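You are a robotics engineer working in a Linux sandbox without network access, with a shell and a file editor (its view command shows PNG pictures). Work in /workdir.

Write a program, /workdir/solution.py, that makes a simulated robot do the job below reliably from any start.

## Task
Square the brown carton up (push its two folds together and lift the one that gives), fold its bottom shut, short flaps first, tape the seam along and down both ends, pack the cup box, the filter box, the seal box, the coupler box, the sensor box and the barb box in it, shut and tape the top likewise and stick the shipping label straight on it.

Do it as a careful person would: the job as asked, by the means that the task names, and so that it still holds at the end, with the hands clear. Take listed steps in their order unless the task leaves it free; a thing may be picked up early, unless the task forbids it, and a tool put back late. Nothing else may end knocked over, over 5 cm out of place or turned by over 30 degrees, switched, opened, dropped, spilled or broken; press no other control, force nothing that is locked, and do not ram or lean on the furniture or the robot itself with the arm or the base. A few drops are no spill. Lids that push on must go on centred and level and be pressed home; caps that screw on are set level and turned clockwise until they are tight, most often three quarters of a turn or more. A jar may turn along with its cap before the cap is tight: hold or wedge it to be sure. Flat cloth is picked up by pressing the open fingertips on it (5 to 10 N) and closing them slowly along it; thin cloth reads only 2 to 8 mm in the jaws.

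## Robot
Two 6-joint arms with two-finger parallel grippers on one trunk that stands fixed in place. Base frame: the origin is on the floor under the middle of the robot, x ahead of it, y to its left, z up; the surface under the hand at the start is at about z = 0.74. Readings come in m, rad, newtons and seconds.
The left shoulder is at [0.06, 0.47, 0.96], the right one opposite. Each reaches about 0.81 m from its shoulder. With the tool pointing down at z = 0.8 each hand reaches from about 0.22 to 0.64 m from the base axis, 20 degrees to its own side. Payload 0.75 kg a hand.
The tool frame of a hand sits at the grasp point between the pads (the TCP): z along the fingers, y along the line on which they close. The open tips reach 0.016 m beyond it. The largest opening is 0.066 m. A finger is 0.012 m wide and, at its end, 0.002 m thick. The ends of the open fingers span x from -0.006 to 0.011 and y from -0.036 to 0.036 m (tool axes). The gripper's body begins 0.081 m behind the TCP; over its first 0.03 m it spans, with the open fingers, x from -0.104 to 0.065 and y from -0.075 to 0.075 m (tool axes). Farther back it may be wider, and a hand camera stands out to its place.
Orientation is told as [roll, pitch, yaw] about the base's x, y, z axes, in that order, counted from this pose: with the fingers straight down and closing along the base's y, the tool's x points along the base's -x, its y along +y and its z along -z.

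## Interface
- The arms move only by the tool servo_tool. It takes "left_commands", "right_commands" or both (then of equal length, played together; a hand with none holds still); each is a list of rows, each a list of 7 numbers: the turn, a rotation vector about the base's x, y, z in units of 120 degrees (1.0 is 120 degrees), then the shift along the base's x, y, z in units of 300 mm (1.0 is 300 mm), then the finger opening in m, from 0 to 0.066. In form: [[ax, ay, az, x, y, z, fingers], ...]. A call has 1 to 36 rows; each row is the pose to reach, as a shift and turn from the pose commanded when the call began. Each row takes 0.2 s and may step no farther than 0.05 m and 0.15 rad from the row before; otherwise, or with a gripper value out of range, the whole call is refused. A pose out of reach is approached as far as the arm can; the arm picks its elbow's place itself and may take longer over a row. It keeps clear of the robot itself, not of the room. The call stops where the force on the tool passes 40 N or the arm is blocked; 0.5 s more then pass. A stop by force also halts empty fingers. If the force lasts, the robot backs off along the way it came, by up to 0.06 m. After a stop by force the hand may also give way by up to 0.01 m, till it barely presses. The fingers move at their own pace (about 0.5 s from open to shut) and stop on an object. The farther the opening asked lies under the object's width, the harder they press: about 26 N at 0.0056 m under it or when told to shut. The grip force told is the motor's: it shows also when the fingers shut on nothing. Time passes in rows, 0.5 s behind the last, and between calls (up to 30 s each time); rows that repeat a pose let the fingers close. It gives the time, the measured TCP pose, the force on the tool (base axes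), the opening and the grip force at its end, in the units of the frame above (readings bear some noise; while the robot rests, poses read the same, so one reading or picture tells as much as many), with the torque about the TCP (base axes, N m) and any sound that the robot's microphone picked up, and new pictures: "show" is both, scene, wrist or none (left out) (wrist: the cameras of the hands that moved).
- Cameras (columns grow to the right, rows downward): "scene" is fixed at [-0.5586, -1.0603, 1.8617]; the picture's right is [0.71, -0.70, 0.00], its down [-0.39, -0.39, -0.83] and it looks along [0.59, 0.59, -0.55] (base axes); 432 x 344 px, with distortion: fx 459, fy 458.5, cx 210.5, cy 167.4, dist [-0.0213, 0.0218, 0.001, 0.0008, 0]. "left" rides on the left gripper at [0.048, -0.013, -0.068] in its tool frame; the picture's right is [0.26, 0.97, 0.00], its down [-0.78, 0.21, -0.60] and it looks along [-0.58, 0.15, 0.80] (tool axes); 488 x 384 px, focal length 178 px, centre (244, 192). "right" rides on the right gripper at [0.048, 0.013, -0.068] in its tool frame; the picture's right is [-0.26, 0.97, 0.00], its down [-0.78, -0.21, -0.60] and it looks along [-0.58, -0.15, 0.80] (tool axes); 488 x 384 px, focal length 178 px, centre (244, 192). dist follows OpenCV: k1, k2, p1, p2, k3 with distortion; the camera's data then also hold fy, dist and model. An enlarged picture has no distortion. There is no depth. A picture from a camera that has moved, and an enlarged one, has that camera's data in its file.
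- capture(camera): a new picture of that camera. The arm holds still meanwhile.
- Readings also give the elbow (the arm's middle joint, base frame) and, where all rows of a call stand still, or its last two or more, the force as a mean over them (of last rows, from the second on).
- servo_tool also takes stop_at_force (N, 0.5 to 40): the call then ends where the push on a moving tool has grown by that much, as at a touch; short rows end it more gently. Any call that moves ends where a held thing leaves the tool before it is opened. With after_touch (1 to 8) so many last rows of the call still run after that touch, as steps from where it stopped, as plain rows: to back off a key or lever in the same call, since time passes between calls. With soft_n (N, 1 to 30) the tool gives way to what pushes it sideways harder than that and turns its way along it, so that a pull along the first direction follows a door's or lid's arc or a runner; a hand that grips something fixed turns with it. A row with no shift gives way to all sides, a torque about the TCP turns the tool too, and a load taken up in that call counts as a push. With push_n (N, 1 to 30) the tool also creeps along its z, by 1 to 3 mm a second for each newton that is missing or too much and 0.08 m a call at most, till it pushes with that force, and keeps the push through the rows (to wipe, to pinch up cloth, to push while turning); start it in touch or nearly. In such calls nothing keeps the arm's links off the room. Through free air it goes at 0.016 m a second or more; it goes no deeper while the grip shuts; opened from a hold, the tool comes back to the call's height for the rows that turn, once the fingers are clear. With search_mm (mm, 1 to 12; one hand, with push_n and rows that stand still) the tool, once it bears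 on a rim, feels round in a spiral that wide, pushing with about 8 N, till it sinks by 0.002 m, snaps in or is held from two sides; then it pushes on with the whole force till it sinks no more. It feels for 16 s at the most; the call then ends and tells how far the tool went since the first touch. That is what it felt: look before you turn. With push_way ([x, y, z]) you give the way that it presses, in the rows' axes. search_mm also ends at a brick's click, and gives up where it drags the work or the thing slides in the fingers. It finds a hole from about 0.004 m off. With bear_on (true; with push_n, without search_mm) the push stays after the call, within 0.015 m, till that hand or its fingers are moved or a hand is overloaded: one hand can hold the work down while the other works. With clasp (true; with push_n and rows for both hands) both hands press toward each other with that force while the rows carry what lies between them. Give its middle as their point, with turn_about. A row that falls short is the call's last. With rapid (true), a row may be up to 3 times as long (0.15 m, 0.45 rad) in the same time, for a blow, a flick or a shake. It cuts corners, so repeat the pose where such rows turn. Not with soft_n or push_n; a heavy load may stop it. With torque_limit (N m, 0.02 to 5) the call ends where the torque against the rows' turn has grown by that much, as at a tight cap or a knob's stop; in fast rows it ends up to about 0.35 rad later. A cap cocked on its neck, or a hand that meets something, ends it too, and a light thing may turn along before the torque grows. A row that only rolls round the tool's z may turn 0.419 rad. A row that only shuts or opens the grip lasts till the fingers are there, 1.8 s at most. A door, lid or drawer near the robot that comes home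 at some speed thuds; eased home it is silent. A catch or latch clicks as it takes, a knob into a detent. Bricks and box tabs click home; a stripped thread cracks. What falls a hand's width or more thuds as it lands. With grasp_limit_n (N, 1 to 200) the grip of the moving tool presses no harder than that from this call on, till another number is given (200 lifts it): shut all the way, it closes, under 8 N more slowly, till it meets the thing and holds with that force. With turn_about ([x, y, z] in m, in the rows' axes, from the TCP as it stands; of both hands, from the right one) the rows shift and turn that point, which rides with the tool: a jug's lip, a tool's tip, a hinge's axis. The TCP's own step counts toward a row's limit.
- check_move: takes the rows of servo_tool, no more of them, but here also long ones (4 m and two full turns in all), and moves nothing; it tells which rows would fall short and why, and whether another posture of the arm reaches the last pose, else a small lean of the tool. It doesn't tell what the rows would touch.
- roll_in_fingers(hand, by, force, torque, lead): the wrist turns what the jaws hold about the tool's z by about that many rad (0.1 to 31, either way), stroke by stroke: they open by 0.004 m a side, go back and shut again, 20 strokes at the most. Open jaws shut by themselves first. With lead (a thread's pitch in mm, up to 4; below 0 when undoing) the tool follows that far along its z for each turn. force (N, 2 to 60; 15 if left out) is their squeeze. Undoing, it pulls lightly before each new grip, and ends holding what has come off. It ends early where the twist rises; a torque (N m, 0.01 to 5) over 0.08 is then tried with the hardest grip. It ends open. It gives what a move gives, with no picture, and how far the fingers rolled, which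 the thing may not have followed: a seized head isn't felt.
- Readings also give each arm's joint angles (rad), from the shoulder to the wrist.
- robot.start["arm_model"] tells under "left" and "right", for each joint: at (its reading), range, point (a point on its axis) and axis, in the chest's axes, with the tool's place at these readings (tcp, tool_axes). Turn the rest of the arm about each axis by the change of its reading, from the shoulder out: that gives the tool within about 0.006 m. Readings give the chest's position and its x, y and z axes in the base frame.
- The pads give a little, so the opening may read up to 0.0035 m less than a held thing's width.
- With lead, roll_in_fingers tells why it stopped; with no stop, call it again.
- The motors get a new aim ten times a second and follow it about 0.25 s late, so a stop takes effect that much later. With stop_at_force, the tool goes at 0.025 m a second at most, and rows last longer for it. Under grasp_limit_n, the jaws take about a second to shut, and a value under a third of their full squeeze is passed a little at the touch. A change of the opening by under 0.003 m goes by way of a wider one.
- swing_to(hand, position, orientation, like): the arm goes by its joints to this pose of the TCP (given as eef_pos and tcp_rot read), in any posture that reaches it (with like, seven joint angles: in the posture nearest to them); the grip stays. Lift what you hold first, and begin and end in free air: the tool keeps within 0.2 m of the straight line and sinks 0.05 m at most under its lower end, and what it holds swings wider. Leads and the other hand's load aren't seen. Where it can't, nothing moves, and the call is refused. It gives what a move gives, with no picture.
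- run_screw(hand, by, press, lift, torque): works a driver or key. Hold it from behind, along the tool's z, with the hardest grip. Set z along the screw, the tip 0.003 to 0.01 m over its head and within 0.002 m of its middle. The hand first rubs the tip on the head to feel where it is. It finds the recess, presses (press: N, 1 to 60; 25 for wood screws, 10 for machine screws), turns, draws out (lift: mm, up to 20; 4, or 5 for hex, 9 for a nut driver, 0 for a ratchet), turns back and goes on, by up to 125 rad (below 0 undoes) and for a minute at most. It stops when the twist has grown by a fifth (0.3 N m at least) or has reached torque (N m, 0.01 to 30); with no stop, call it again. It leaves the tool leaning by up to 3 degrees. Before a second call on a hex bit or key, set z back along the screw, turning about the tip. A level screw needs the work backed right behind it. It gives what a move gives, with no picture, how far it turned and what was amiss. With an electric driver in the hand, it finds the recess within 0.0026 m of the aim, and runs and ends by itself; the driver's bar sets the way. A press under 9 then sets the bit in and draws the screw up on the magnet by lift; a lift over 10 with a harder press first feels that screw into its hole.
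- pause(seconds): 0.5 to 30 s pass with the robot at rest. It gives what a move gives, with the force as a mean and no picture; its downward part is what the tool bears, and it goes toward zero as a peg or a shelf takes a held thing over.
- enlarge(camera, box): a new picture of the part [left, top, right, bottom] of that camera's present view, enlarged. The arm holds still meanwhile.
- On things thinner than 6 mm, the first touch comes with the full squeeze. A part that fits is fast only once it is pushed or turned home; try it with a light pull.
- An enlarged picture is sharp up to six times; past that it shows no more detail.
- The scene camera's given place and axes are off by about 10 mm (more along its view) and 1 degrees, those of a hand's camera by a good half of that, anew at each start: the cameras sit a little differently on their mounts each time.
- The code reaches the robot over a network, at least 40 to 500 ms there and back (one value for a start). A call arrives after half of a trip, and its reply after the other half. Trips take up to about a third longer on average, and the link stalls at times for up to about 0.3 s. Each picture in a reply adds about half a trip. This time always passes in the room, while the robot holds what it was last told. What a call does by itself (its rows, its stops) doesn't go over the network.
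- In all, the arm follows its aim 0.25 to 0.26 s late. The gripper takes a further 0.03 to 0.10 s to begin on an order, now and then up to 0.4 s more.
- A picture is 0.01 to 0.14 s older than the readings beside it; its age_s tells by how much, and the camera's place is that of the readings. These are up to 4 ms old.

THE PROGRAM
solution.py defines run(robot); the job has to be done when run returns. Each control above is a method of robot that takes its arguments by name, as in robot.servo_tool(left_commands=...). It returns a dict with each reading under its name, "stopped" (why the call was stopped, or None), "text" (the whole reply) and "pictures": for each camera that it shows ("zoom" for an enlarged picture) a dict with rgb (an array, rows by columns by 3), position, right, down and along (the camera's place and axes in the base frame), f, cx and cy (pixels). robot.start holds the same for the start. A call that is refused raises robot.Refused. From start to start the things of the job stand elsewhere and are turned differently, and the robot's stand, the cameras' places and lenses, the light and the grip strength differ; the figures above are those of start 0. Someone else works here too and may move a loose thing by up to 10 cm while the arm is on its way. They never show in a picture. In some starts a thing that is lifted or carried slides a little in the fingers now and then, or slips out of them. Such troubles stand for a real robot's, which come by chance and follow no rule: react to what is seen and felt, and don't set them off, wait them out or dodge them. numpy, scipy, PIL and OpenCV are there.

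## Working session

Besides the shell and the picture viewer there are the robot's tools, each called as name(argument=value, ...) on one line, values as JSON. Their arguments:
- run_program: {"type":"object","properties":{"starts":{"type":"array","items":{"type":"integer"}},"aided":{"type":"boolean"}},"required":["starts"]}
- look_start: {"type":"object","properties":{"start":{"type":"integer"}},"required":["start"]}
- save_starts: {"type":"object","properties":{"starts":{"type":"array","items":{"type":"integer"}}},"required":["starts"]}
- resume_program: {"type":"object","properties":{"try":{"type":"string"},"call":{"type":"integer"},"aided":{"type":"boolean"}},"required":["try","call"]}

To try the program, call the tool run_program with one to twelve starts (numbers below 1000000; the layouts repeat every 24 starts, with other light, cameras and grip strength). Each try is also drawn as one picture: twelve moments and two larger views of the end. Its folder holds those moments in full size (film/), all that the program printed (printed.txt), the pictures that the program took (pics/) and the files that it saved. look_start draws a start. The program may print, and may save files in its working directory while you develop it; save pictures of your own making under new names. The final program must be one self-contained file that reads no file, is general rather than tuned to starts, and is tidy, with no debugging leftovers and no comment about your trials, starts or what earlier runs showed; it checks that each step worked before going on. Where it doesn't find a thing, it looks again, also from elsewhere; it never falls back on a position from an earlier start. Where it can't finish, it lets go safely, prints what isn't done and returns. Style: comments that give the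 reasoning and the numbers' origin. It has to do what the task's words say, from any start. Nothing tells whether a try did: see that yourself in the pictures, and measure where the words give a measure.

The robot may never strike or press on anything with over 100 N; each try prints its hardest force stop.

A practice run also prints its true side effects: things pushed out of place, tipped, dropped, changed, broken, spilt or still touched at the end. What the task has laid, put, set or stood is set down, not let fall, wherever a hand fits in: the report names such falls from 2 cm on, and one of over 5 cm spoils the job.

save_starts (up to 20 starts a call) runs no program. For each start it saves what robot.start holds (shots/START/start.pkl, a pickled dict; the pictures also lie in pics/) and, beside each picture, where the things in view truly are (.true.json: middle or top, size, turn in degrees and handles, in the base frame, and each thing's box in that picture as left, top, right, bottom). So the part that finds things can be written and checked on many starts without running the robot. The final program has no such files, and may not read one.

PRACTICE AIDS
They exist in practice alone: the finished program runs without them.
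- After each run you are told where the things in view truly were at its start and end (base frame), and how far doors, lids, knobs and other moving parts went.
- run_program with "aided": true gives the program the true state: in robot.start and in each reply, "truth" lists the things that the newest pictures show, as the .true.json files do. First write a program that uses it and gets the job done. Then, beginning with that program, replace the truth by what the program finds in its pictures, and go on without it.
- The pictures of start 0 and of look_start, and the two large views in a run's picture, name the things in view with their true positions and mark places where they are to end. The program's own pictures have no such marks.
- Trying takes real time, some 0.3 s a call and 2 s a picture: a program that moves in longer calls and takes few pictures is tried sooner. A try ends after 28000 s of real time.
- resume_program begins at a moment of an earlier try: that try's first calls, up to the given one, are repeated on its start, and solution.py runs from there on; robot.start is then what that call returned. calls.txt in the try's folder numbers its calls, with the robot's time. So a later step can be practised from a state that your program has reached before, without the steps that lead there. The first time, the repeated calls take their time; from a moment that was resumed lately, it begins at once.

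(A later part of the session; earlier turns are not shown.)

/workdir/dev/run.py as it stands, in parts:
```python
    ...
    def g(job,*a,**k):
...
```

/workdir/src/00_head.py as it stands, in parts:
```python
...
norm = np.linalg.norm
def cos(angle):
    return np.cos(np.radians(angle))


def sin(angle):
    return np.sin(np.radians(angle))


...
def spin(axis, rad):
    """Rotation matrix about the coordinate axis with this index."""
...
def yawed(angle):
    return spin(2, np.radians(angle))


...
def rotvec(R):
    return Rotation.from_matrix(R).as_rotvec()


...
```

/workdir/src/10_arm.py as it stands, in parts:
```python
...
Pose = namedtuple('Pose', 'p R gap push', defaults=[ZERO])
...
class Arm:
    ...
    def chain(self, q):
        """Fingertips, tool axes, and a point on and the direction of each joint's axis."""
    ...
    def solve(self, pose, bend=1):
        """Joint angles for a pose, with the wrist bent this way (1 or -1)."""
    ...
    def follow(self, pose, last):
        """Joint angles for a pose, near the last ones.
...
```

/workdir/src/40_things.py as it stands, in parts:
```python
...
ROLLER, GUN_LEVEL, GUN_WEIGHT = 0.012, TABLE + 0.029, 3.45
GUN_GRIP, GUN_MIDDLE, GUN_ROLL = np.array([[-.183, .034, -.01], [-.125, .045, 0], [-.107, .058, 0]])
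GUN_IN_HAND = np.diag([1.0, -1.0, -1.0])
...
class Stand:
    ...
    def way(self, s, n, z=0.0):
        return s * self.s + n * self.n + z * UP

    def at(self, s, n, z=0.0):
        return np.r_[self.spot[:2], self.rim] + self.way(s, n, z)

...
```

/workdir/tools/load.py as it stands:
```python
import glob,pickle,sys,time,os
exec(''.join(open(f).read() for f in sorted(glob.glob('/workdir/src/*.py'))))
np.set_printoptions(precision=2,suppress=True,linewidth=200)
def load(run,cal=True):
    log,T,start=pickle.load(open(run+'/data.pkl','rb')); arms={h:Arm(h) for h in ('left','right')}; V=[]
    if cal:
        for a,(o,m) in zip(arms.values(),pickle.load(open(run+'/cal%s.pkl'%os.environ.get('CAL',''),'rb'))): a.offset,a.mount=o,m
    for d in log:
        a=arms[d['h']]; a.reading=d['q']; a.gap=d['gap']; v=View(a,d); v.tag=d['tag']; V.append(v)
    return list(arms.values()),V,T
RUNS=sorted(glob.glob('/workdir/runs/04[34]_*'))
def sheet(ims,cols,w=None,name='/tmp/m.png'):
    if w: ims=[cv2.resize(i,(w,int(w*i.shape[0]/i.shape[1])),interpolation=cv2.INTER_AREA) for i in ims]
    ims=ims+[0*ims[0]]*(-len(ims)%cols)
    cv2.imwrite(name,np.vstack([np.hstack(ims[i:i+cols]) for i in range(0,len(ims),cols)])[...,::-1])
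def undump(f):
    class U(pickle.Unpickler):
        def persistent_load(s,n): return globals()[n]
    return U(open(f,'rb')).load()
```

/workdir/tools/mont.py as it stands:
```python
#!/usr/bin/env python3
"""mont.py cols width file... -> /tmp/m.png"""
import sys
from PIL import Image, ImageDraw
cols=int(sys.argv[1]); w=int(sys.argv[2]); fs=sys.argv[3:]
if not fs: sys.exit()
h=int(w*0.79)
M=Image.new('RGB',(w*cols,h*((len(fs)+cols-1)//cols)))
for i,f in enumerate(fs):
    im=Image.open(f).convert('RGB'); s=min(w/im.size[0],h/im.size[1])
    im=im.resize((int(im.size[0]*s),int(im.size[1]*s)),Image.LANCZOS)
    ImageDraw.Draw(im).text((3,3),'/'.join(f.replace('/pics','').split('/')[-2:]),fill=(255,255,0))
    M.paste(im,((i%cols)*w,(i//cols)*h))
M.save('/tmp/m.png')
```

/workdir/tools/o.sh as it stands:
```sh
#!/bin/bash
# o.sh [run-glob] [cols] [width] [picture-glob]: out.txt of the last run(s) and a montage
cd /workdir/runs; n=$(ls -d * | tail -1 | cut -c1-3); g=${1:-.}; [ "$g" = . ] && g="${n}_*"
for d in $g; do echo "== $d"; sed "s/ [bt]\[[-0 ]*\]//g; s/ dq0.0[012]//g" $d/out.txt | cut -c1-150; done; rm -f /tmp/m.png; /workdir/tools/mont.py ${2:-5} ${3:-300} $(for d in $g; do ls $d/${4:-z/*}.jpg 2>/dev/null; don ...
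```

```bash
cd /workdir; tools/o.sh . 5 300 nothing 2>/dev/null | cut -c1-130
```

```text
== 060_start0
[50] 115s survey carton 403 97 742 y-75 t0 sq2
   see carton: 404 98 [106.   0.] q0.92
    [56] slide_flat:183 r 14 -8 1 dq0.03 g0
[58] 145s slide_flat carton 384 111 742 y-85 t0 sq2
   see carton: 384 112 [96.  1.] q0.94
    [64] slide_flat:183 r 13 -6 0 dq0.03 g0
[66] 163s slide_flat carton 383 114 742 y-85 t0 sq2
   see carton: 383 118 [96.  0.] q0.94
[80] 203s crack_open carton 382 115 742 y-85 t0 sq16
   see carton: 382 118 [96. 15.] q0.91
    [86] open_sleeve:268 l 13 10 3 dq0.03 g2 r 9 -10 -2 g42
[90] 241s open_sleeve carton 396 1 742 y-84 t0
   see carton: 398 4 [96. 83.] q0.91
   see carton: 397 5 [96. 82.] q0.91
[103] 270s stand_up carton 304 51 869 y-90 t90 sq87
   see carton: 389 51 [91. -2.  1.] q0.90
[113] 295s bring_to_gun carton 335 -74 869 y-33 t90 sq88
   see carton: 384 -4 [147.  -2.   0.] q0.93
[122] 319s fold_short_flaps carton 332 -74 869 y-33 t90 b[89 94 0 -0] sq89
[140] 366s fold_long_flaps carton 335 -73 869 y-32 t90 b[90 90 90 90] sq88
   see carton: 384 -1 [148.] q0.93
[150] 396s take_gun carton 334 -74 869 y-32 t90 b[90 - 90 90] sq88
    [156] run_tape:522 r 2 -6 -16 dq0.04 g22
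    [157] run_tape:525 r 9 -10 -17 dq0.03 g22
!! run_tape: no tape came off the roll
Trying to shut and tape the bottom: no tape came off the roll.
[167] 455s put_gun_back carton 299 -68 869 y-41 t90 b[88 88 56 54] sq89
   see carton: 379 15 [128.  46.  54.] q0.90
    [177] fold_short_flaps:403 l 19 6 19 dq0.03 g51 r 3 0 20 dq0.03 g59
    [178] fold_short_flaps:405 r 40 -16 42 dq0.06 g60
    [179] fold_short_flaps:407 r 16 4 42 dq0.05 g59
[180] 491s fold_short_flaps carton 300 2 869 y-51 t91 b[88 88 62 52] t[- - - 18] sq90
    [182] fold_long_flaps:436 l 3 15 -4 dq0.03 g38
    [183] fold_long_flaps:437 l 10 9 6 g4
    [185] fold_long_flaps:440 r 23 -13 4 dq0.04 g60
    [188] fold_long_flaps:443 r 6 2 14 g20
    [189] fold_long_flaps:444 l 4 -2 15 dq0.04 g4
    [190] fold_long_flaps:445 l 2 -3 13 g40
    [195] fold_long_flaps:453 l 28 20 4 dq0.07 g62
    [196] fold_long_flaps:454 l 20 13 3 dq0.05 g62
[198] 536s fold_long_flaps carton 319 -56 865 y-46 t89 b[90 90 89 90] sq88
   see carton: 382 2 [132.] q0.86
[208] 565s take_gun carton 319 -57 865 y-46 t89 b[90 - 89 90] sq88
    [213] run_tape:521 r -25 25 2 dq0.05 g22
    [214] run_tape:522 r -1 -7 -18 dq0.03 g22
    [215] run_tape:525 r -1 -7 -17 g22
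!! run_tape: no tape came off the roll
Trying to shut and tape the bottom: no tape came off the roll.
[225] 624s put_gun_back carton 311 -63 868 y-41 t90 b[89 - 53 53] sq88
   see carton: 371 2 [138.  48.  55.] q0.89
    [235] fold_short_flaps:403 l 17 8 17 dq0.03 g51 r 1 3 21 dq0.03 g58
    [236] fold_short_flaps:405 r 46 -15 47 dq0.07 g60
    [237] fold_short_flaps:407 r 33 -4 47 dq0.05 g59
[238] 660s fold_short_flaps carton 307 -35 869 y-37 t90 b[89 89 60 53] t[- 1 - -] sq88
    [243] fold_long_flaps:440 r 11 -2 6 g60
    [246] fold_long_flaps:443 r 7 2 23 dq0.03 g20
[256] 712s fold_long_flaps carton 305 -52 867 y-40 t89 b[90 90 90 90] sq90
   see carton: 365 18 [140.] q0.90
[266] 742s take_gun carton 305 -53 867 y-40 t89 b[90 90 90 90] sq90
    [270] run_tape:519 r -16 13 -2 dq0.03 g22
    [271] run_tape:521 r -28 23 -1 dq0.05 g22
    [272] run_tape:522 r 1 -6 -18 dq0.04 g22
    [273] run_tape:525 r 35 -27 -10 dq0.07 g24
!! run_tape: no tape came off the roll
Trying to shut and tape the bottom: no tape came off the roll.
[283] 800s put_gun_back carton 270 -39 868 y-52 t90 b[88 88 54 55] sq90
Not done: shut and tape the bottom; bring it between the arms; turn it over; spread the top flaps; pack the cup box; pack the filt
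real 695s
== 060_start11
[50] 105s survey sq2
   see carton: 422 216 [77.  3.] q0.94
    [56] slide_flat:183 l 12 7 4 dq0.03 g0 r -8 9 5 g0
[58] 132s slide_flat sq2
   see carton: 402 197 [84.  3.] q0.94
    [64] slide_flat:183 l 10 6 3 g0 r -8 9 5 g0
[66] 148s slide_flat carton 399 188 742 y-94 t0 sq2
   see carton: 401 193 [86.  3.] q0.94
[79] 178s crack_open carton 397 192 742 y-95 t0 sq2
   see carton: 399 199 [85.  3.] q0.94
[92] 210s crack_open carton 395 199 742 y-95 t0 sq2
   see carton: 397 204 [85.  3.] q0.94
[105] 243s crack_open carton 394 203 742 y-94 t0 sq2
   see carton: 396 209 [85.  3.] q0.94
    [112] crack_open:228 l 2 16 0 dq0.04 g38
    [113] crack_open:230 l 2 16 0 dq0.04 g38
    [114] arc:221 l 3 14 0 dq0.04 g38 r -7 14 3 dq0.03 g40
[118] 275s crack_open carton 397 208 742 y-95 t0 sq2
   see carton: 398 213 [85.  3.] q0.94
Trying to square the carton up: the carton is not square.
   see carton: 399 213 [85.  3.] q0.94
    [131] slide_flat:183 r -7 10 3 g0
[133] 304s slide_flat carton 397 187 742 y-94 t0 sq2
   see carton: 399 192 [86.  3.] q0.94
[146] 334s crack_open carton 398 192 742 y-94 t0 sq2
   see carton: 400 196 [86.  3.] q0.94
[159] 366s crack_open carton 400 199 742 y-93 t0 sq2
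   see carton: 401 205 [87.  3.] q0.94
[172] 398s crack_open carton 397 206 742 y-93 t0 sq2
   see carton: 399 211 [87.  3.] q0.94
    [181] arc:221 r -5 11 2 g40
[185] 430s crack_open carton 398 212 742 y-93 t0 sq2
   see carton: 400 218 [87.  3.] q0.94
Trying to square the carton up: the carton is not square.
   see carton: 400 217 [86.  3.] q0.94
    [198] slide_flat:183 r -7 9 3 g0
[200] 459s slide_flat carton 400 190 742 y-93 t0 sq2
   see carton: 402 196 [86.  3.] q0.94
    [207] crack_open:228 l 3 13 -0 dq0.03 g39
    [208] crack_open:230 l 3 12 -0 dq0.03 g39
[213] 490s crack_open carton 397 197 742 y-93 t0 sq2
   see carton: 398 203 [86.  3.] q0.94
[226] 522s crack_open carton 400 201 742 y-92 t0 sq2
   see carton: 402 207 [88.  3.] q0.94
    [233] crack_open:228 l 4 14 1 dq0.04 g39
    [234] crack_open:230 l 4 14 0 dq0.04 g38
[239] 554s crack_open carton 398 207 742 y-92 t0 sq2
   see carton: 399 213 [88.  3.] q0.94
    [248] arc:221 r -7 11 2 g40
[252] 585s crack_open carton 400 211 742 y-92 t0 sq2
   see carton: 402 216 [87.  3.] q0.94
Trying to square the carton up: the carton is not square.
Not done: square the carton up; stand it bottom up; bring it to the gun; shut and tape the bottom; bring it between the arms; turn
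real 426s
== 060_start19
[50] 98s survey carton 509 180 742 y-90 t0 sq2
   see carton: 509 186 [91.  2.] q0.94
[58] 126s slide_flat carton 413 116 742 y-90 t0 sq2
   see carton: 412 120 [90.  3.] q0.94
[72] 161s crack_open carton 413 118 742 y-90 t0 sq16
   see carton: 412 123 [91. 16.] q0.92
    [78] open_sleeve:268 l 12 11 3 dq0.03 g2
[82] 196s open_sleeve carton 414 1 742 y-89 t0
   see carton: 414 5 [92. 82.] q0.94
   see carton: 414 5 [92. 82.] q0.94
[95] 220s stand_up carton 321 8 869 y-90 t90 sq88
   see carton: 407 9 [90. -3. -0.] q0.89
[105] 240s bring_to_gun carton 354 -81 869 y-37 t90 sq88
   see carton: 409 -13 [143.  -2.  -0.] q0.92
[114] 260s fold_short_flaps carton 348 -77 869 y-37 t90 b[92 98 0 -0] sq88
[132] 305s fold_long_flaps carton 361 -79 869 y-33 t90 b[90 90 90 90] sq89
   see carton: 411 -8 [148.] q0.95
[142] 332s take_gun carton 361 -80 869 y-33 t90 b[90 - 90 90] sq89
    [146] run_tape:519 r -29 26 -0 dq0.06 g22
    [147] run_tape:521 r -28 25 1 dq0.05 g22
    [148] run_tape:522 r 1 -7 -16 dq0.03 g22
    [149] run_tape:525 r 33 -26 -8 dq0.06 g24
!! run_tape: no tape came off the roll
Trying to shut and tape the bottom: no tape came off the roll.
[159] 387s put_gun_back carton 333 -74 869 y-40 t90 b[88 - 55 53] sq90
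   see carton: 407 21 [127.  97.  54.] q0.93
    [169] fold_short_flaps:403 l 16 5 20 dq0.03 g51 r 2 2 23 dq0.03 g59
    [170] fold_short_flaps:405 r 27 -11 41 dq0.05 g58
    [171] fold_short_flaps:407 r 20 -1 40 dq0.04 g59
[172] 420s fold_short_flaps carton 334 -2 869 y-53 t91 b[88 89 70 50] sq91
    [180] fold_long_flaps:443 r 6 3 31 dq0.04 g20 l 8 10 -1 g3
[190] 460s fold_long_flaps carton 327 -5 869 y-51 t90 b[90 90 90 90] sq89
   see carton: 400 51 [130.] q0.94
[200] 486s take_gun carton 326 -5 869 y-51 t90 b[90 90 90 90] sq89
    [204] run_tape:519 r -26 25 4 dq0.05 g22
    [205] run_tape:521 r -28 26 3 dq0.05 g22
    [206] run_tape:522 r -1 -7 -19 g22
    [207] run_tape:525 r -3 -9 -21 dq0.03 g22
!! run_tape: no tape came off the roll
Trying to shut and tape the bottom: no tape came off the roll.
    [212] put_gun_back:490 r 5 2 15 g22
[217] 543s put_gun_back carton 327 3 869 y-46 t90 b[88 88 55 54] sq90
   see carton: 395 70 [130.  96.  52.] q0.89
    [227] fold_short_flaps:403 l 16 5 21 dq0.03 g52 r 1 3 25 dq0.03 g59
    [228] fold_short_flaps:405 r 39 -18 49 dq0.06 g59
    [229] fold_short_flaps:407 r 17 2 48 dq0.05 g59
[230] 576s fold_short_flaps carton 316 54 869 y-50 t91 b[88 88 63 52] sq90
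    [238] fold_long_flaps:443 r 6 3 30 dq0.04 g20
[248] 616s fold_long_flaps carton 314 43 869 y-47 t90 b[90 90 90 90] t[1 - - -] sq88
   see carton: 382 101 [133.] q0.94
[258] 642s take_gun carton 313 42 869 y-47 t90 b[90 90 90 90] sq88
    [262] run_tape:519 r -32 25 2 dq0.06 g22
    [263] run_tape:521 r -32 25 3 dq0.05 g22
    [264] run_tape:522 r -0 -8 -20 g22
    [265] run_tape:525 r -2 -9 -22 dq0.03 g22
!! run_tape: no tape came off the roll
Trying to shut and tape the bottom: no tape came off the roll.
    [270] put_gun_back:490 r 7 3 19 g22
[275] 698s put_gun_back carton 314 46 869 y-46 t90 b[88 88 53 56] sq89
Not done: shut and tape the bottom; bring it between the arms; turn it over; spread the top flaps; pack the cup box; pack the filt
real 635s
== 060_start2
[50] 96s survey carton 478 139 742 y-95 t0 sq2
   see carton: 475 144 [85.  3.] q0.94
[58] 122s slide_flat carton 440 119 742 y-89 t0 sq2
   see carton: 436 125 [90.  3.] q0.92
[72] 157s crack_open carton 440 122 742 y-90 t0 sq16
   see carton: 437 129 [90. 16.] q0.90
[82] 191s open_sleeve carton 443 9 742 y-90 t0
   see carton: 440 12 [90. 83.] q0.94
   see carton: 440 13 [90. 81.] q0.94
[95] 216s stand_up carton 369 21 869 y-90 t90 sq89
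   see carton: 451 27 [90. -4. -1.] q0.92
[105] 235s bring_to_gun carton 394 -105 869 y-40 t90 sq87
   see carton: 447 -38 [140.  -2.  -2.] q0.91
[114] 256s fold_short_flaps carton 392 -105 869 y-38 t90 b[90 94 0 -0] sq88
    [129] fold_long_flaps:453 l 10 7 4 g66
    [130] fold_long_flaps:454 l 10 7 5 g66
[132] 299s fold_long_flaps carton 393 -104 869 y-39 t90 b[90 90 90 90] sq88
   see carton: 446 -38 [140.] q0.94
[142] 325s take_gun carton 392 -105 869 y-39 t90 b[90 - 90 90] sq88
  [147] rip, rip  [148] rip  [149] rip, rip, rip  [153] rip, rip, rip, rip  [154] rip, rip  [155] rip  [156] rip  [157] snap[161] 
[168] 426s put_gun_back carton 394 -104 869 y-39 t90 b[90 90 90 90] sq88
   see carton: 446 -39 [141.] q0.90
[180] 462s turn_back carton 358 99 869 y-88 t90 b[90 90 90 90] sq88
   see carton: 439 103 [92.] q0.90
[192] 502s turn_over carton 491 98 790 y-92 t90 b[90 90 - -] sq88
   see carton: 406 103 [89. -6. -4.] q0.89
   see carton: 405 102 [ 88. -30. -44.] q0.81
[213] 556s spread_flaps carton 489 95 790 y-93 t90 b[90 - - 90] t[-32 - -44 -43] sq88
[223] 580s pack
[233] 605s pack
[243] 631s pack
!! pack: the coupler box is not in the hand
Trying to pack the coupler box: the coupler box is not in the hand.
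   see coupler box: 566 518 [-52.] q-0.01 0.71 err -4 1 1°
[264] 676s pack
[274] 700s pack
[285] 726s pack carton 490 94 790 y-93 t90 b[90 - - -] t[-32 -31 -43 -43] sq88
   see carton: 407 99 [ 88. -35. -45.] q0.70 0.70 0.74 0.74 0.77
[302] 763s bring_to_gun carton 505 23 790 y-44 t90 t[-11 -11 -43 -43] sq88
   see carton: 450 -35 [137. -16. -43.] q0.79
[311] 784s fold_short_flaps carton 505 23 790 y-44 t90 b[90 - 90 -] t[94 96 -43 -] sq88
    [326] fold_long_flaps:453 l 14 9 6 dq0.03 g66
    [327] fold_long_flaps:454 l 13 8 5 dq0.03 g66
[329] 832s fold_long_flaps carton 509 27 790 y-43 t90 b[90 - 90 -] t[90 - 90 90] sq88
   see carton: 456 -31 [138.] q0.95
[339] 857s take_gun carton 509 26 790 y-43 t90 b[90 - - -] t[90 - 90 90] sq88
  [343] rip  [344] snap, rip, rip  [345] rip  [346] rip, rip, rip  [350] rip, rip, rip, rip  [351] rip, rip  [352] rip  [353] rip,
[365] 960s put_gun_back carton 509 26 790 y-43 t90 b[- - 90 -] t[90 90 90 90] sq88
   see carton: 454 -33 [138.] q0.87
[377] 990s take_label carton 509 26 790 y-43 t90 b[90 - - -] t[90 - 90 90] sq88
[386] 1021s lay_label carton 509 27 790 y-42 t90 b[- - - 90] t[90 90 90 90] sq88 label 451 -80 840 y-131 t0 [0.84, 0.84]
[396] 1078s press_label carton 512 33 790 y-42 t90 t[90 90 90 90] sq88 label 455 -75 840 y-131 t0 [0.84, 0.84]
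[397] 1078s stick_label carton 512 33 790 y-42 t90 t[90 90 90 90] sq88 label 455 -75 840 y-131 t0 [0.84, 0.84]
Done.
real 927s
== 060_start5
[50] 118s survey carton 480 1 742 y-78 t0
   see carton: 482 2 [102.   2.] q0.94
[58] 148s slide_flat carton 446 8 742 y-86 t0 sq2
   see carton: 446 9 [94.  3.] q0.93
[72] 188s crack_open carton 444 11 742 y-86 t0 sq16
   see carton: 445 15 [94. 16.] q0.94
[82] 226s open_sleeve carton 453 -102 742 y-86 t0
   see carton: 454 -101 [93. 82.] q0.92
   see carton: 454 -102 [94. 82.] q0.92
[95] 257s stand_up carton 373 -3 869 y-89 t90 sq88
   see carton: 459 -4 [90. -5. -1.] q0.90
[105] 280s bring_to_gun carton 400 -120 869 y-42 t90 b[0 -1 0 0] sq88
   see carton: 460 -61 [136.  -2.  -3.] q0.91
[114] 304s fold_short_flaps carton 400 -119 869 y-42 t90 b[91 94 -1 -0] sq88
    [129] fold_long_flaps:453 l 11 7 4 g66
    [130] fold_long_flaps:454 l 11 6 4 g66
[132] 353s fold_long_flaps carton 404 -120 869 y-41 t90 b[90 90 90 90] sq89
   see carton: 462 -59 [137.] q0.95
[142] 382s take_gun carton 403 -121 869 y-41 t90 b[90 - 90 90] sq88
    [146] run_tape:519 r -22 29 1 dq0.06 g22
    [147] run_tape:521 r -23 28 3 dq0.05 g22
    [148] run_tape:522 r 0 -6 -17 g22
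    [149] run_tape:525 r 31 -32 -5 dq0.06 g25
!! run_tape: no tape came off the roll
Trying to shut and tape the bottom: no tape came off the roll.
    [154] put_gun_back:490 r 4 1 12 g22
[159] 443s put_gun_back carton 371 -111 869 y-51 t90 b[88 - 55 53] sq89
   see carton: 447 -39 [118.  38.  55.] q0.88
    [169] fold_short_flaps:403 l 19 7 19 dq0.03 g50 r 5 -0 24 dq0.03 g59
    [170] fold_short_flaps:405 r 39 -24 48 dq0.07 g60
[172] 481s fold_short_flaps carton 344 -33 869 y-64 t90 b[90 112 89 41] sq90
    [179] fold_long_flaps:442 l 3 -1 14 g4
    [180] fold_long_flaps:443 r 10 -0 20 g20
    [187] fold_long_flaps:453 l 11 6 3 g66
    [188] fold_long_flaps:454 l 10 6 4 g66
[190] 527s fold_long_flaps carton 377 -59 868 y-52 t90 b[90 90 90 90] t[1 - - -] sq88
   see carton: 448 -11 [127.] q0.93
[200] 556s take_gun carton 377 -59 868 y-52 t90 b[90 90 90 90] sq88
    [204] run_tape:519 r -25 27 1 dq0.05 g22
    [205] run_tape:521 r -26 28 3 dq0.06 g22
    [206] run_tape:522 r -2 -9 -20 dq0.03 g22
    [207] run_tape:525 r -6 -9 -21 dq0.03 g22
!! run_tape: no tape came off the roll
Trying to shut and tape the bottom: no tape came off the roll.
[217] 620s put_gun_back carton 378 -55 869 y-52 t90 b[88 88 56 54] sq90
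   see carton: 449 -1 [125.  91.  53.] q0.91
    [227] fold_short_flaps:403 l 19 7 20 dq0.03 g51 r 3 2 23 dq0.03 g59
    [228] fold_short_flaps:405 r 38 -22 47 dq0.07 g60
[230] 658s fold_short_flaps carton 348 -9 869 y-56 t90 b[90 112 90 41] sq90
    [238] fold_long_flaps:443 r 8 2 27 dq0.03 g21
    [245] fold_long_flaps:453 l 11 5 4 g66
    [246] fold_long_flaps:454 l 11 6 5 g66
[248] 703s fold_long_flaps carton 363 -18 869 y-51 t90 b[90 90 90 90] t[1 - - -] sq88
   see carton: 435 34 [127.] q0.94
[258] 733s take_gun carton 363 -18 869 y-51 t90 b[90 90 90 90] sq88
    [262] run_tape:519 r -26 27 2 dq0.06 g22
    [263] run_tape:521 r -28 27 3 dq0.05 g22
    [264] run_tape:522 r 0 -9 -19 dq0.03 g22
    [265] run_tape:525 r -6 -9 -22 dq0.03 g22
!! run_tape: no tape came off the roll
Trying to shut and tape the bottom: no tape came off the roll.
[275] 796s put_gun_back carton 361 -12 869 y-51 t90 b[88 88 55 55] sq89
Not done: shut and tape the bottom; bring it between the arms; turn it over; spread the top flaps; pack the cup box; pack the filt
real 717s
== 060_start8
[50] 103s survey carton 408 163 742 y-92 t0 sq2
   see carton: 411 161 [87.  2.] q0.92
    [56] slide_flat:183 r 15 -5 3 g0
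[58] 130s slide_flat carton 390 178 742 y-87 t0 sq2
   see carton: 392 177 [92.  3.] q0.93
[72] 167s crack_open carton 390 183 742 y-87 t0 sq16
   see carton: 393 181 [92. 16.] q0.92
[82] 203s open_sleeve carton 397 65 742 y-88 t0
   see carton: 399 62 [91. 84.] q0.90
   see carton: 398 62 [92. 85.] q0.90
[95] 229s stand_up carton 307 115 869 y-89 t90 sq88
   see carton: 393 112 [90. -5. -3.] q0.91
[105] 252s bring_to_gun carton 345 -18 869 y-31 t90 sq88
   see carton: 391 48 [147.  -2.  -4.] q0.92
    [111] fold_short_flaps:403 r 11 -7 -3 g60
[114] 274s fold_short_flaps carton 345 -19 869 y-30 t90 b[93 96 -1 -1] sq88
[132] 321s fold_long_flaps carton 349 -19 869 y-30 t90 b[90 90 90 90] sq88
   see carton: 394 51 [149.] q0.93
  [141] stopped in row 9 (right hand): the held thing left the tool; the commanded pose is now the measured one
!! take_gun: the tape gun slipped out
Trying to shut and tape the bottom: the tape gun slipped out.
    [143] let_go:681 l 9 -9 21 dq0.03 g66
    [144] let_go:685 l 10 -8 26 dq0.04 g66
    [146] let_go:690 l 11 -8 26 dq0.08 g66
   see carton: 398 43 [149.  56.  53.] q0.86
    [154] fold_short_flaps:403 l -4 -9 13 g50 r 4 5 20 dq0.03 g59
    [155] fold_short_flaps:405 r 4 11 40 dq0.05 g59
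    [156] fold_short_flaps:407 r -5 12 27 dq0.04 g59
[157] 385s fold_short_flaps carton 320 -20 869 y-28 t90 b[90 90 53 90] sq90
    [165] fold_long_flaps:443 r 4 4 28 dq0.04 g19 l 11 11 4 dq0.03 g0
    [171] fold_long_flaps:450 l 6 4 12 g10
[175] 427s fold_long_flaps carton 306 -57 868 y-29 t90 b[90 90 52 90] sq90
   see carton: 355 19 [149.] q0.93
[185] 454s take_gun carton 306 -57 868 y-29 t90 b[90 90 52 90] sq90
  [190] rip, rip    [190] run_tape:521 r -9 6 -6 g23
    [191] run_tape:522 r 5 -4 -13 dq0.04 g22
  [192] rip, rip    [192] run_tape:525 r 40 -33 -29 dq0.08 g29
  [197] snap    [197] run_tape:533 r 2 -5 -18 dq0.03 g24
    [198] run_tape:534 r 30 -9 12 dq0.04 g22
    [199] run_tape:538 r 9 7 31 dq0.06 g24
    [200] run_tape:541 r 14 9 40 dq0.05 g24
[204] 538s run_tape carton 282 -9 869 y-17 t90 b[88 89 37 53]
[211] 556s put_gun_back carton 282 -9 869 y-17 t90 b[88 89 37 53]
   see carton: 310 67 [162.] q0.65 0.65 0.73 0.73 0.74 0.74
!! turn_back: the carton is not to be seen as it should be
Trying to bring it between the arms: the carton is not to be seen as it should be.
   see carton: 310 67 [162.] q0.65 0.65 0.74 0.74 0.74 0.74
!! turn_back: the carton is not to be seen as it should be
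Trying to bring it between the arms: the carton is not to be seen as it should be.
   see carton: 311 67 [163.] q0.62 0.65 0.73 0.73 0.74 0.74
!! turn_back: the carton is not to be seen as it should be
Trying to bring it between the arms: the carton is not to be seen as it should be.
Not done: bring it between the arms; turn it over; spread the top flaps; pack the cup box; pack the filter box; pack the seal box;
real 554s
```

```bash
cd /workdir; tools/mont.py 3 480 runs/060_start{0,5,19}/z/1[45]*MISHAP_run_tape.jpg
```

```text
(no output)
```

View /tmp/m.png

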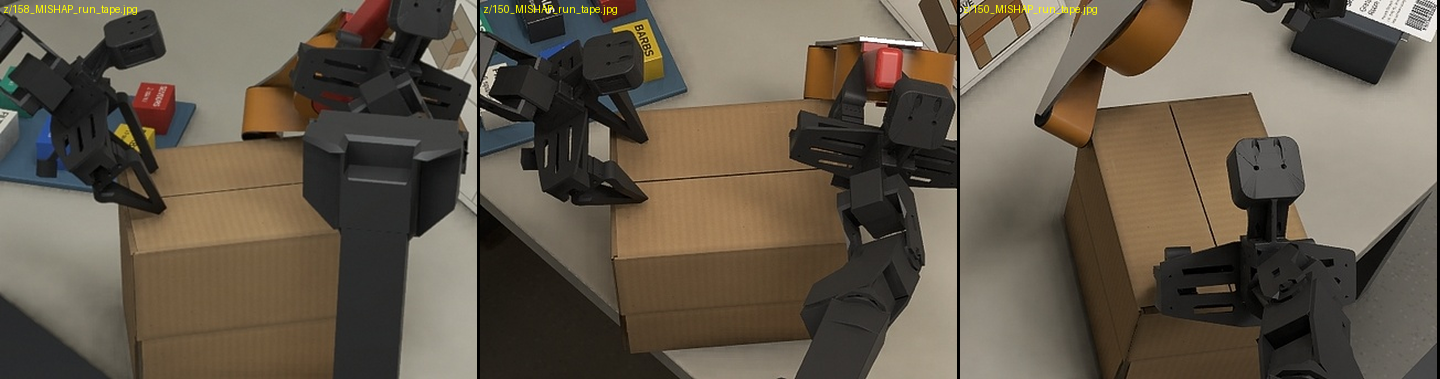

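```bash
cd /workdir && cat > /tmp/a.py <<'E'
exec(open('/workdir/tools/load.py').read())
for f in ['060_start0_150','060_start2_142','060_start5_142','060_start19_142','060_start8_185','060_start8_142','057_start20_385']:
    d,n,T,t,q=undump('states/%s.pkl'%f); r=d['right']; g=T['red tape gun']
    print(f,'squeeze',r.squeeze,'gap',r.gap,'q',r.reading,{k:g[k] for k in('tilt','foot_top_z')})
E
python3 /tmp/a.py; grep -n "^ *14[012]" runs/060_start8/calls.txt | cut -c1-200; tools/mont.py 4 380 runs/060_start8/z/142*.jpg runs/060_start8/z/185*.jpg runs/060_start19/z/142*.jpg runs/060_start19/v/136*.jpg
```

```text
060_start0_150 squeeze 26.1 gap 0.022 q [ 0.55  0.27  1.77 -0.02  1.14 -2.49] {'tilt': 11, 'foot_top_z': [0.823, 0.939]}
060_start2_142 squeeze 32.8 gap 0.0218 q [ 0.41  0.51  1.38 -0.03  1.24 -2.92] {'tilt': 1, 'foot_top_z': [0.858, 0.923]}
060_start5_142 squeeze 20.6 gap 0.0218 q [ 0.13  0.44  1.52 -0.03  1.2  -2.94] {'tilt': 44, 'foot_top_z': [0.735, 0.989]}
060_start19_142 squeeze 21.3 gap 0.0218 q [ 0.35  0.43  1.51  0.06  1.24 -2.89] {'tilt': 39, 'foot_top_z': [0.746, 0.985]}
060_start8_185 squeeze 29.4 gap 0.0217 q [ 0.65  0.32  1.71 -0.01  1.09 -2.53] {'tilt': 1, 'foot_top_z': [0.855, 0.92]}
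060_start8_142 squeeze 21.6 gap 0.0 q [ 0.67  0.39  1.58 -0.    1.11 -2.54] {'tilt': 0, 'foot_top_z': [0.74, 0.798]}
057_start20_385 squeeze 27.9 gap 0.0214 q [ 0.5   0.22  1.85 -0.05  1.02 -2.94] {'tilt': 2, 'foot_top_z': [0.854, 0.921]}
140:140 345.9 s servo_tool
141:141 348.6 s servo_tool
142:142 348.8 s enlarge
```

View /tmp/m.png

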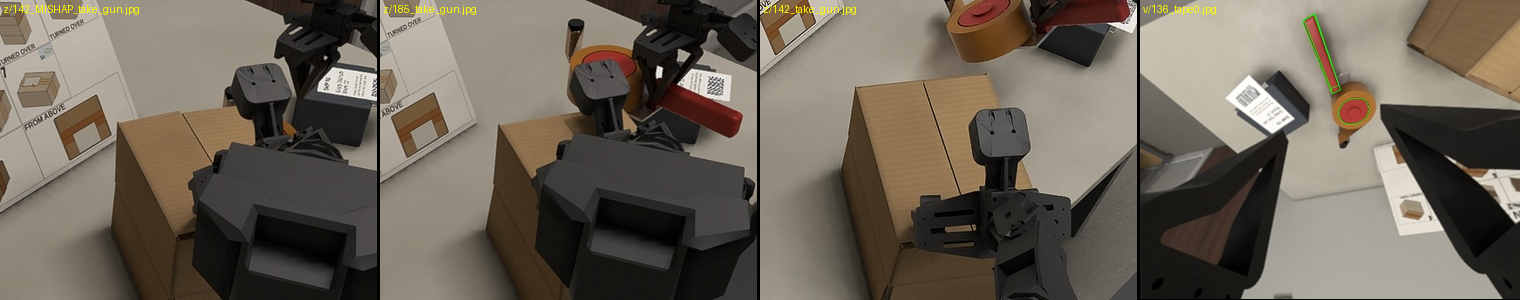

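```bash
cd /workdir; cat > /tmp/a.py <<'E'
exec(open('/workdir/tools/load.py').read())
for f in ['060_start0_150','060_start5_142','060_start8_185']:
    d,n,T,t,q=undump('states/%s.pkl'%f); r=d['right']; g=d['gun']; c=d['carton']; r.offset*=0
    def roller(s,z,lean):
        x, y = -c.way(sin(lean), 0, cos(lean)), c.way(-cos(lean), 0, sin(lean)); R = np.column_stack([x, y, np.cross(x, y)]) @ GUN_IN_HAND
        return Pose(c.at(s, 0, z) - R @ r.point, R, 0)
    print(f,g,[r.solve(roller(*v),-1) for v in((-.15,.04,-45),(0,.014,-20))])
    G0=yawed(g[2]); foot=np.array([.012,-.012,-.029]); piv=np.r_[g[:2],GUN_LEVEL]+G0@(foot-GUN_GRIP*[1,1,0])
    for P,Ro,Y in((50,60,0),(70,20,-45),(70,10,-70),(60,50,-40)):
        q=None; o=''
        for t in np.linspace(0,1,13):
            G=yawed(g[2]+Y*t*t)@spin(1,np.radians(P*t))@spin(0,np.radians(Ro*t)); R=G@GUN_IN_HAND; p=Pose(piv+G@(GUN_GRIP-foot),R,0)
            q=r.solve(p) if q is None else r.follow(p,q)
            if t in(.5,1): o+=' %s e%.0f'%(q,np.degrees(norm(rotvec(r.chain(q)[1]@R.T))))
        print('  ',P,Ro,Y,o)
E
python3 /tmp/a.py
```

```text
060_start0_150 [ 0.41 -0.26 -4.71] [array([ 0.27,  0.56,  1.42, -1.16, -0.83,  1.78]), array([ 0.69,  0.19,  1.9 , -0.58, -0.61,  0.85])]
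   50 60 0  [ 0.17  0.52  1.61  0.63  1.34 -3.02] e0 [-0.06  0.77  1.29  1.09  1.74 -2.8 ] e0
   70 20 -45  [ 0.3   0.76  1.1   0.47  1.7  -2.55] e0 [ 0.    1.2   0.4   1.24  1.86 -1.85] e2
   70 10 -70  [ 0.33  0.83  0.98  0.46  1.73 -2.41] e0 [-0.    1.04  0.71  1.22  1.6  -1.82] e1
   60 50 -40  [ 0.22  0.58  1.46  0.63  1.39 -2.75] e0 [-0.    0.63  1.52  1.36  1.28 -2.51] e0
060_start5_142 [ 0.51 -0.42 -4.01] [array([ 0.1 ,  0.55,  1.44, -1.13, -0.82,  1.75]), array([ 0.53,  0.2 ,  1.9 , -0.53, -0.6 ,  0.8 ])]
   50 60 0  [-0.12  0.94  0.83  0.51  1.82 -3.02] e3 [-0.25  1.2   0.4   1.02  1.95 -2.54] e12
   70 20 -45  [ 0.01  1.14  0.4   0.36  2.03 -2.74] e6 [-0.23  1.2   0.4   1.13  1.73 -2.25] e27
   70 10 -70  [ 0.04  1.14  0.4   0.34  1.99 -2.65] e7 [-0.24  1.2   0.4   1.2   1.58 -2.04] e22
   60 50 -40  [-0.08  0.98  0.72  0.53  1.84 -2.83] e0 [-0.25  1.2   0.4   1.21  1.65 -2.07] e2
060_start8_185 [ 0.39 -0.22 -1.3 ] [array([ 0.33,  0.52,  1.48, -1.11, -0.81,  1.74]), array([ 0.77,  0.18,  1.91, -0.51, -0.58,  0.78])]
   50 60 0  [ 0.27  0.54  1.57  0.64  1.34 -2.98] e0 [ 0.04  0.78  1.27  1.11  1.72 -2.77] e0
   70 20 -45  [ 0.39  0.8   1.02  0.49  1.72 -2.5 ] e0 [ 0.08  1.2   0.4   1.26  1.82 -1.85] e3
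   70 10 -70  [ 0.42  0.87  0.89  0.48  1.77 -2.36] e0 [ 0.09  1.07  0.65  1.22  1.58 -1.78] e1
   60 50 -40  [ 0.32  0.6   1.41  0.64  1.4  -2.71] e0 [ 0.1   0.64  1.49  1.38  1.25 -2.48] e0
```

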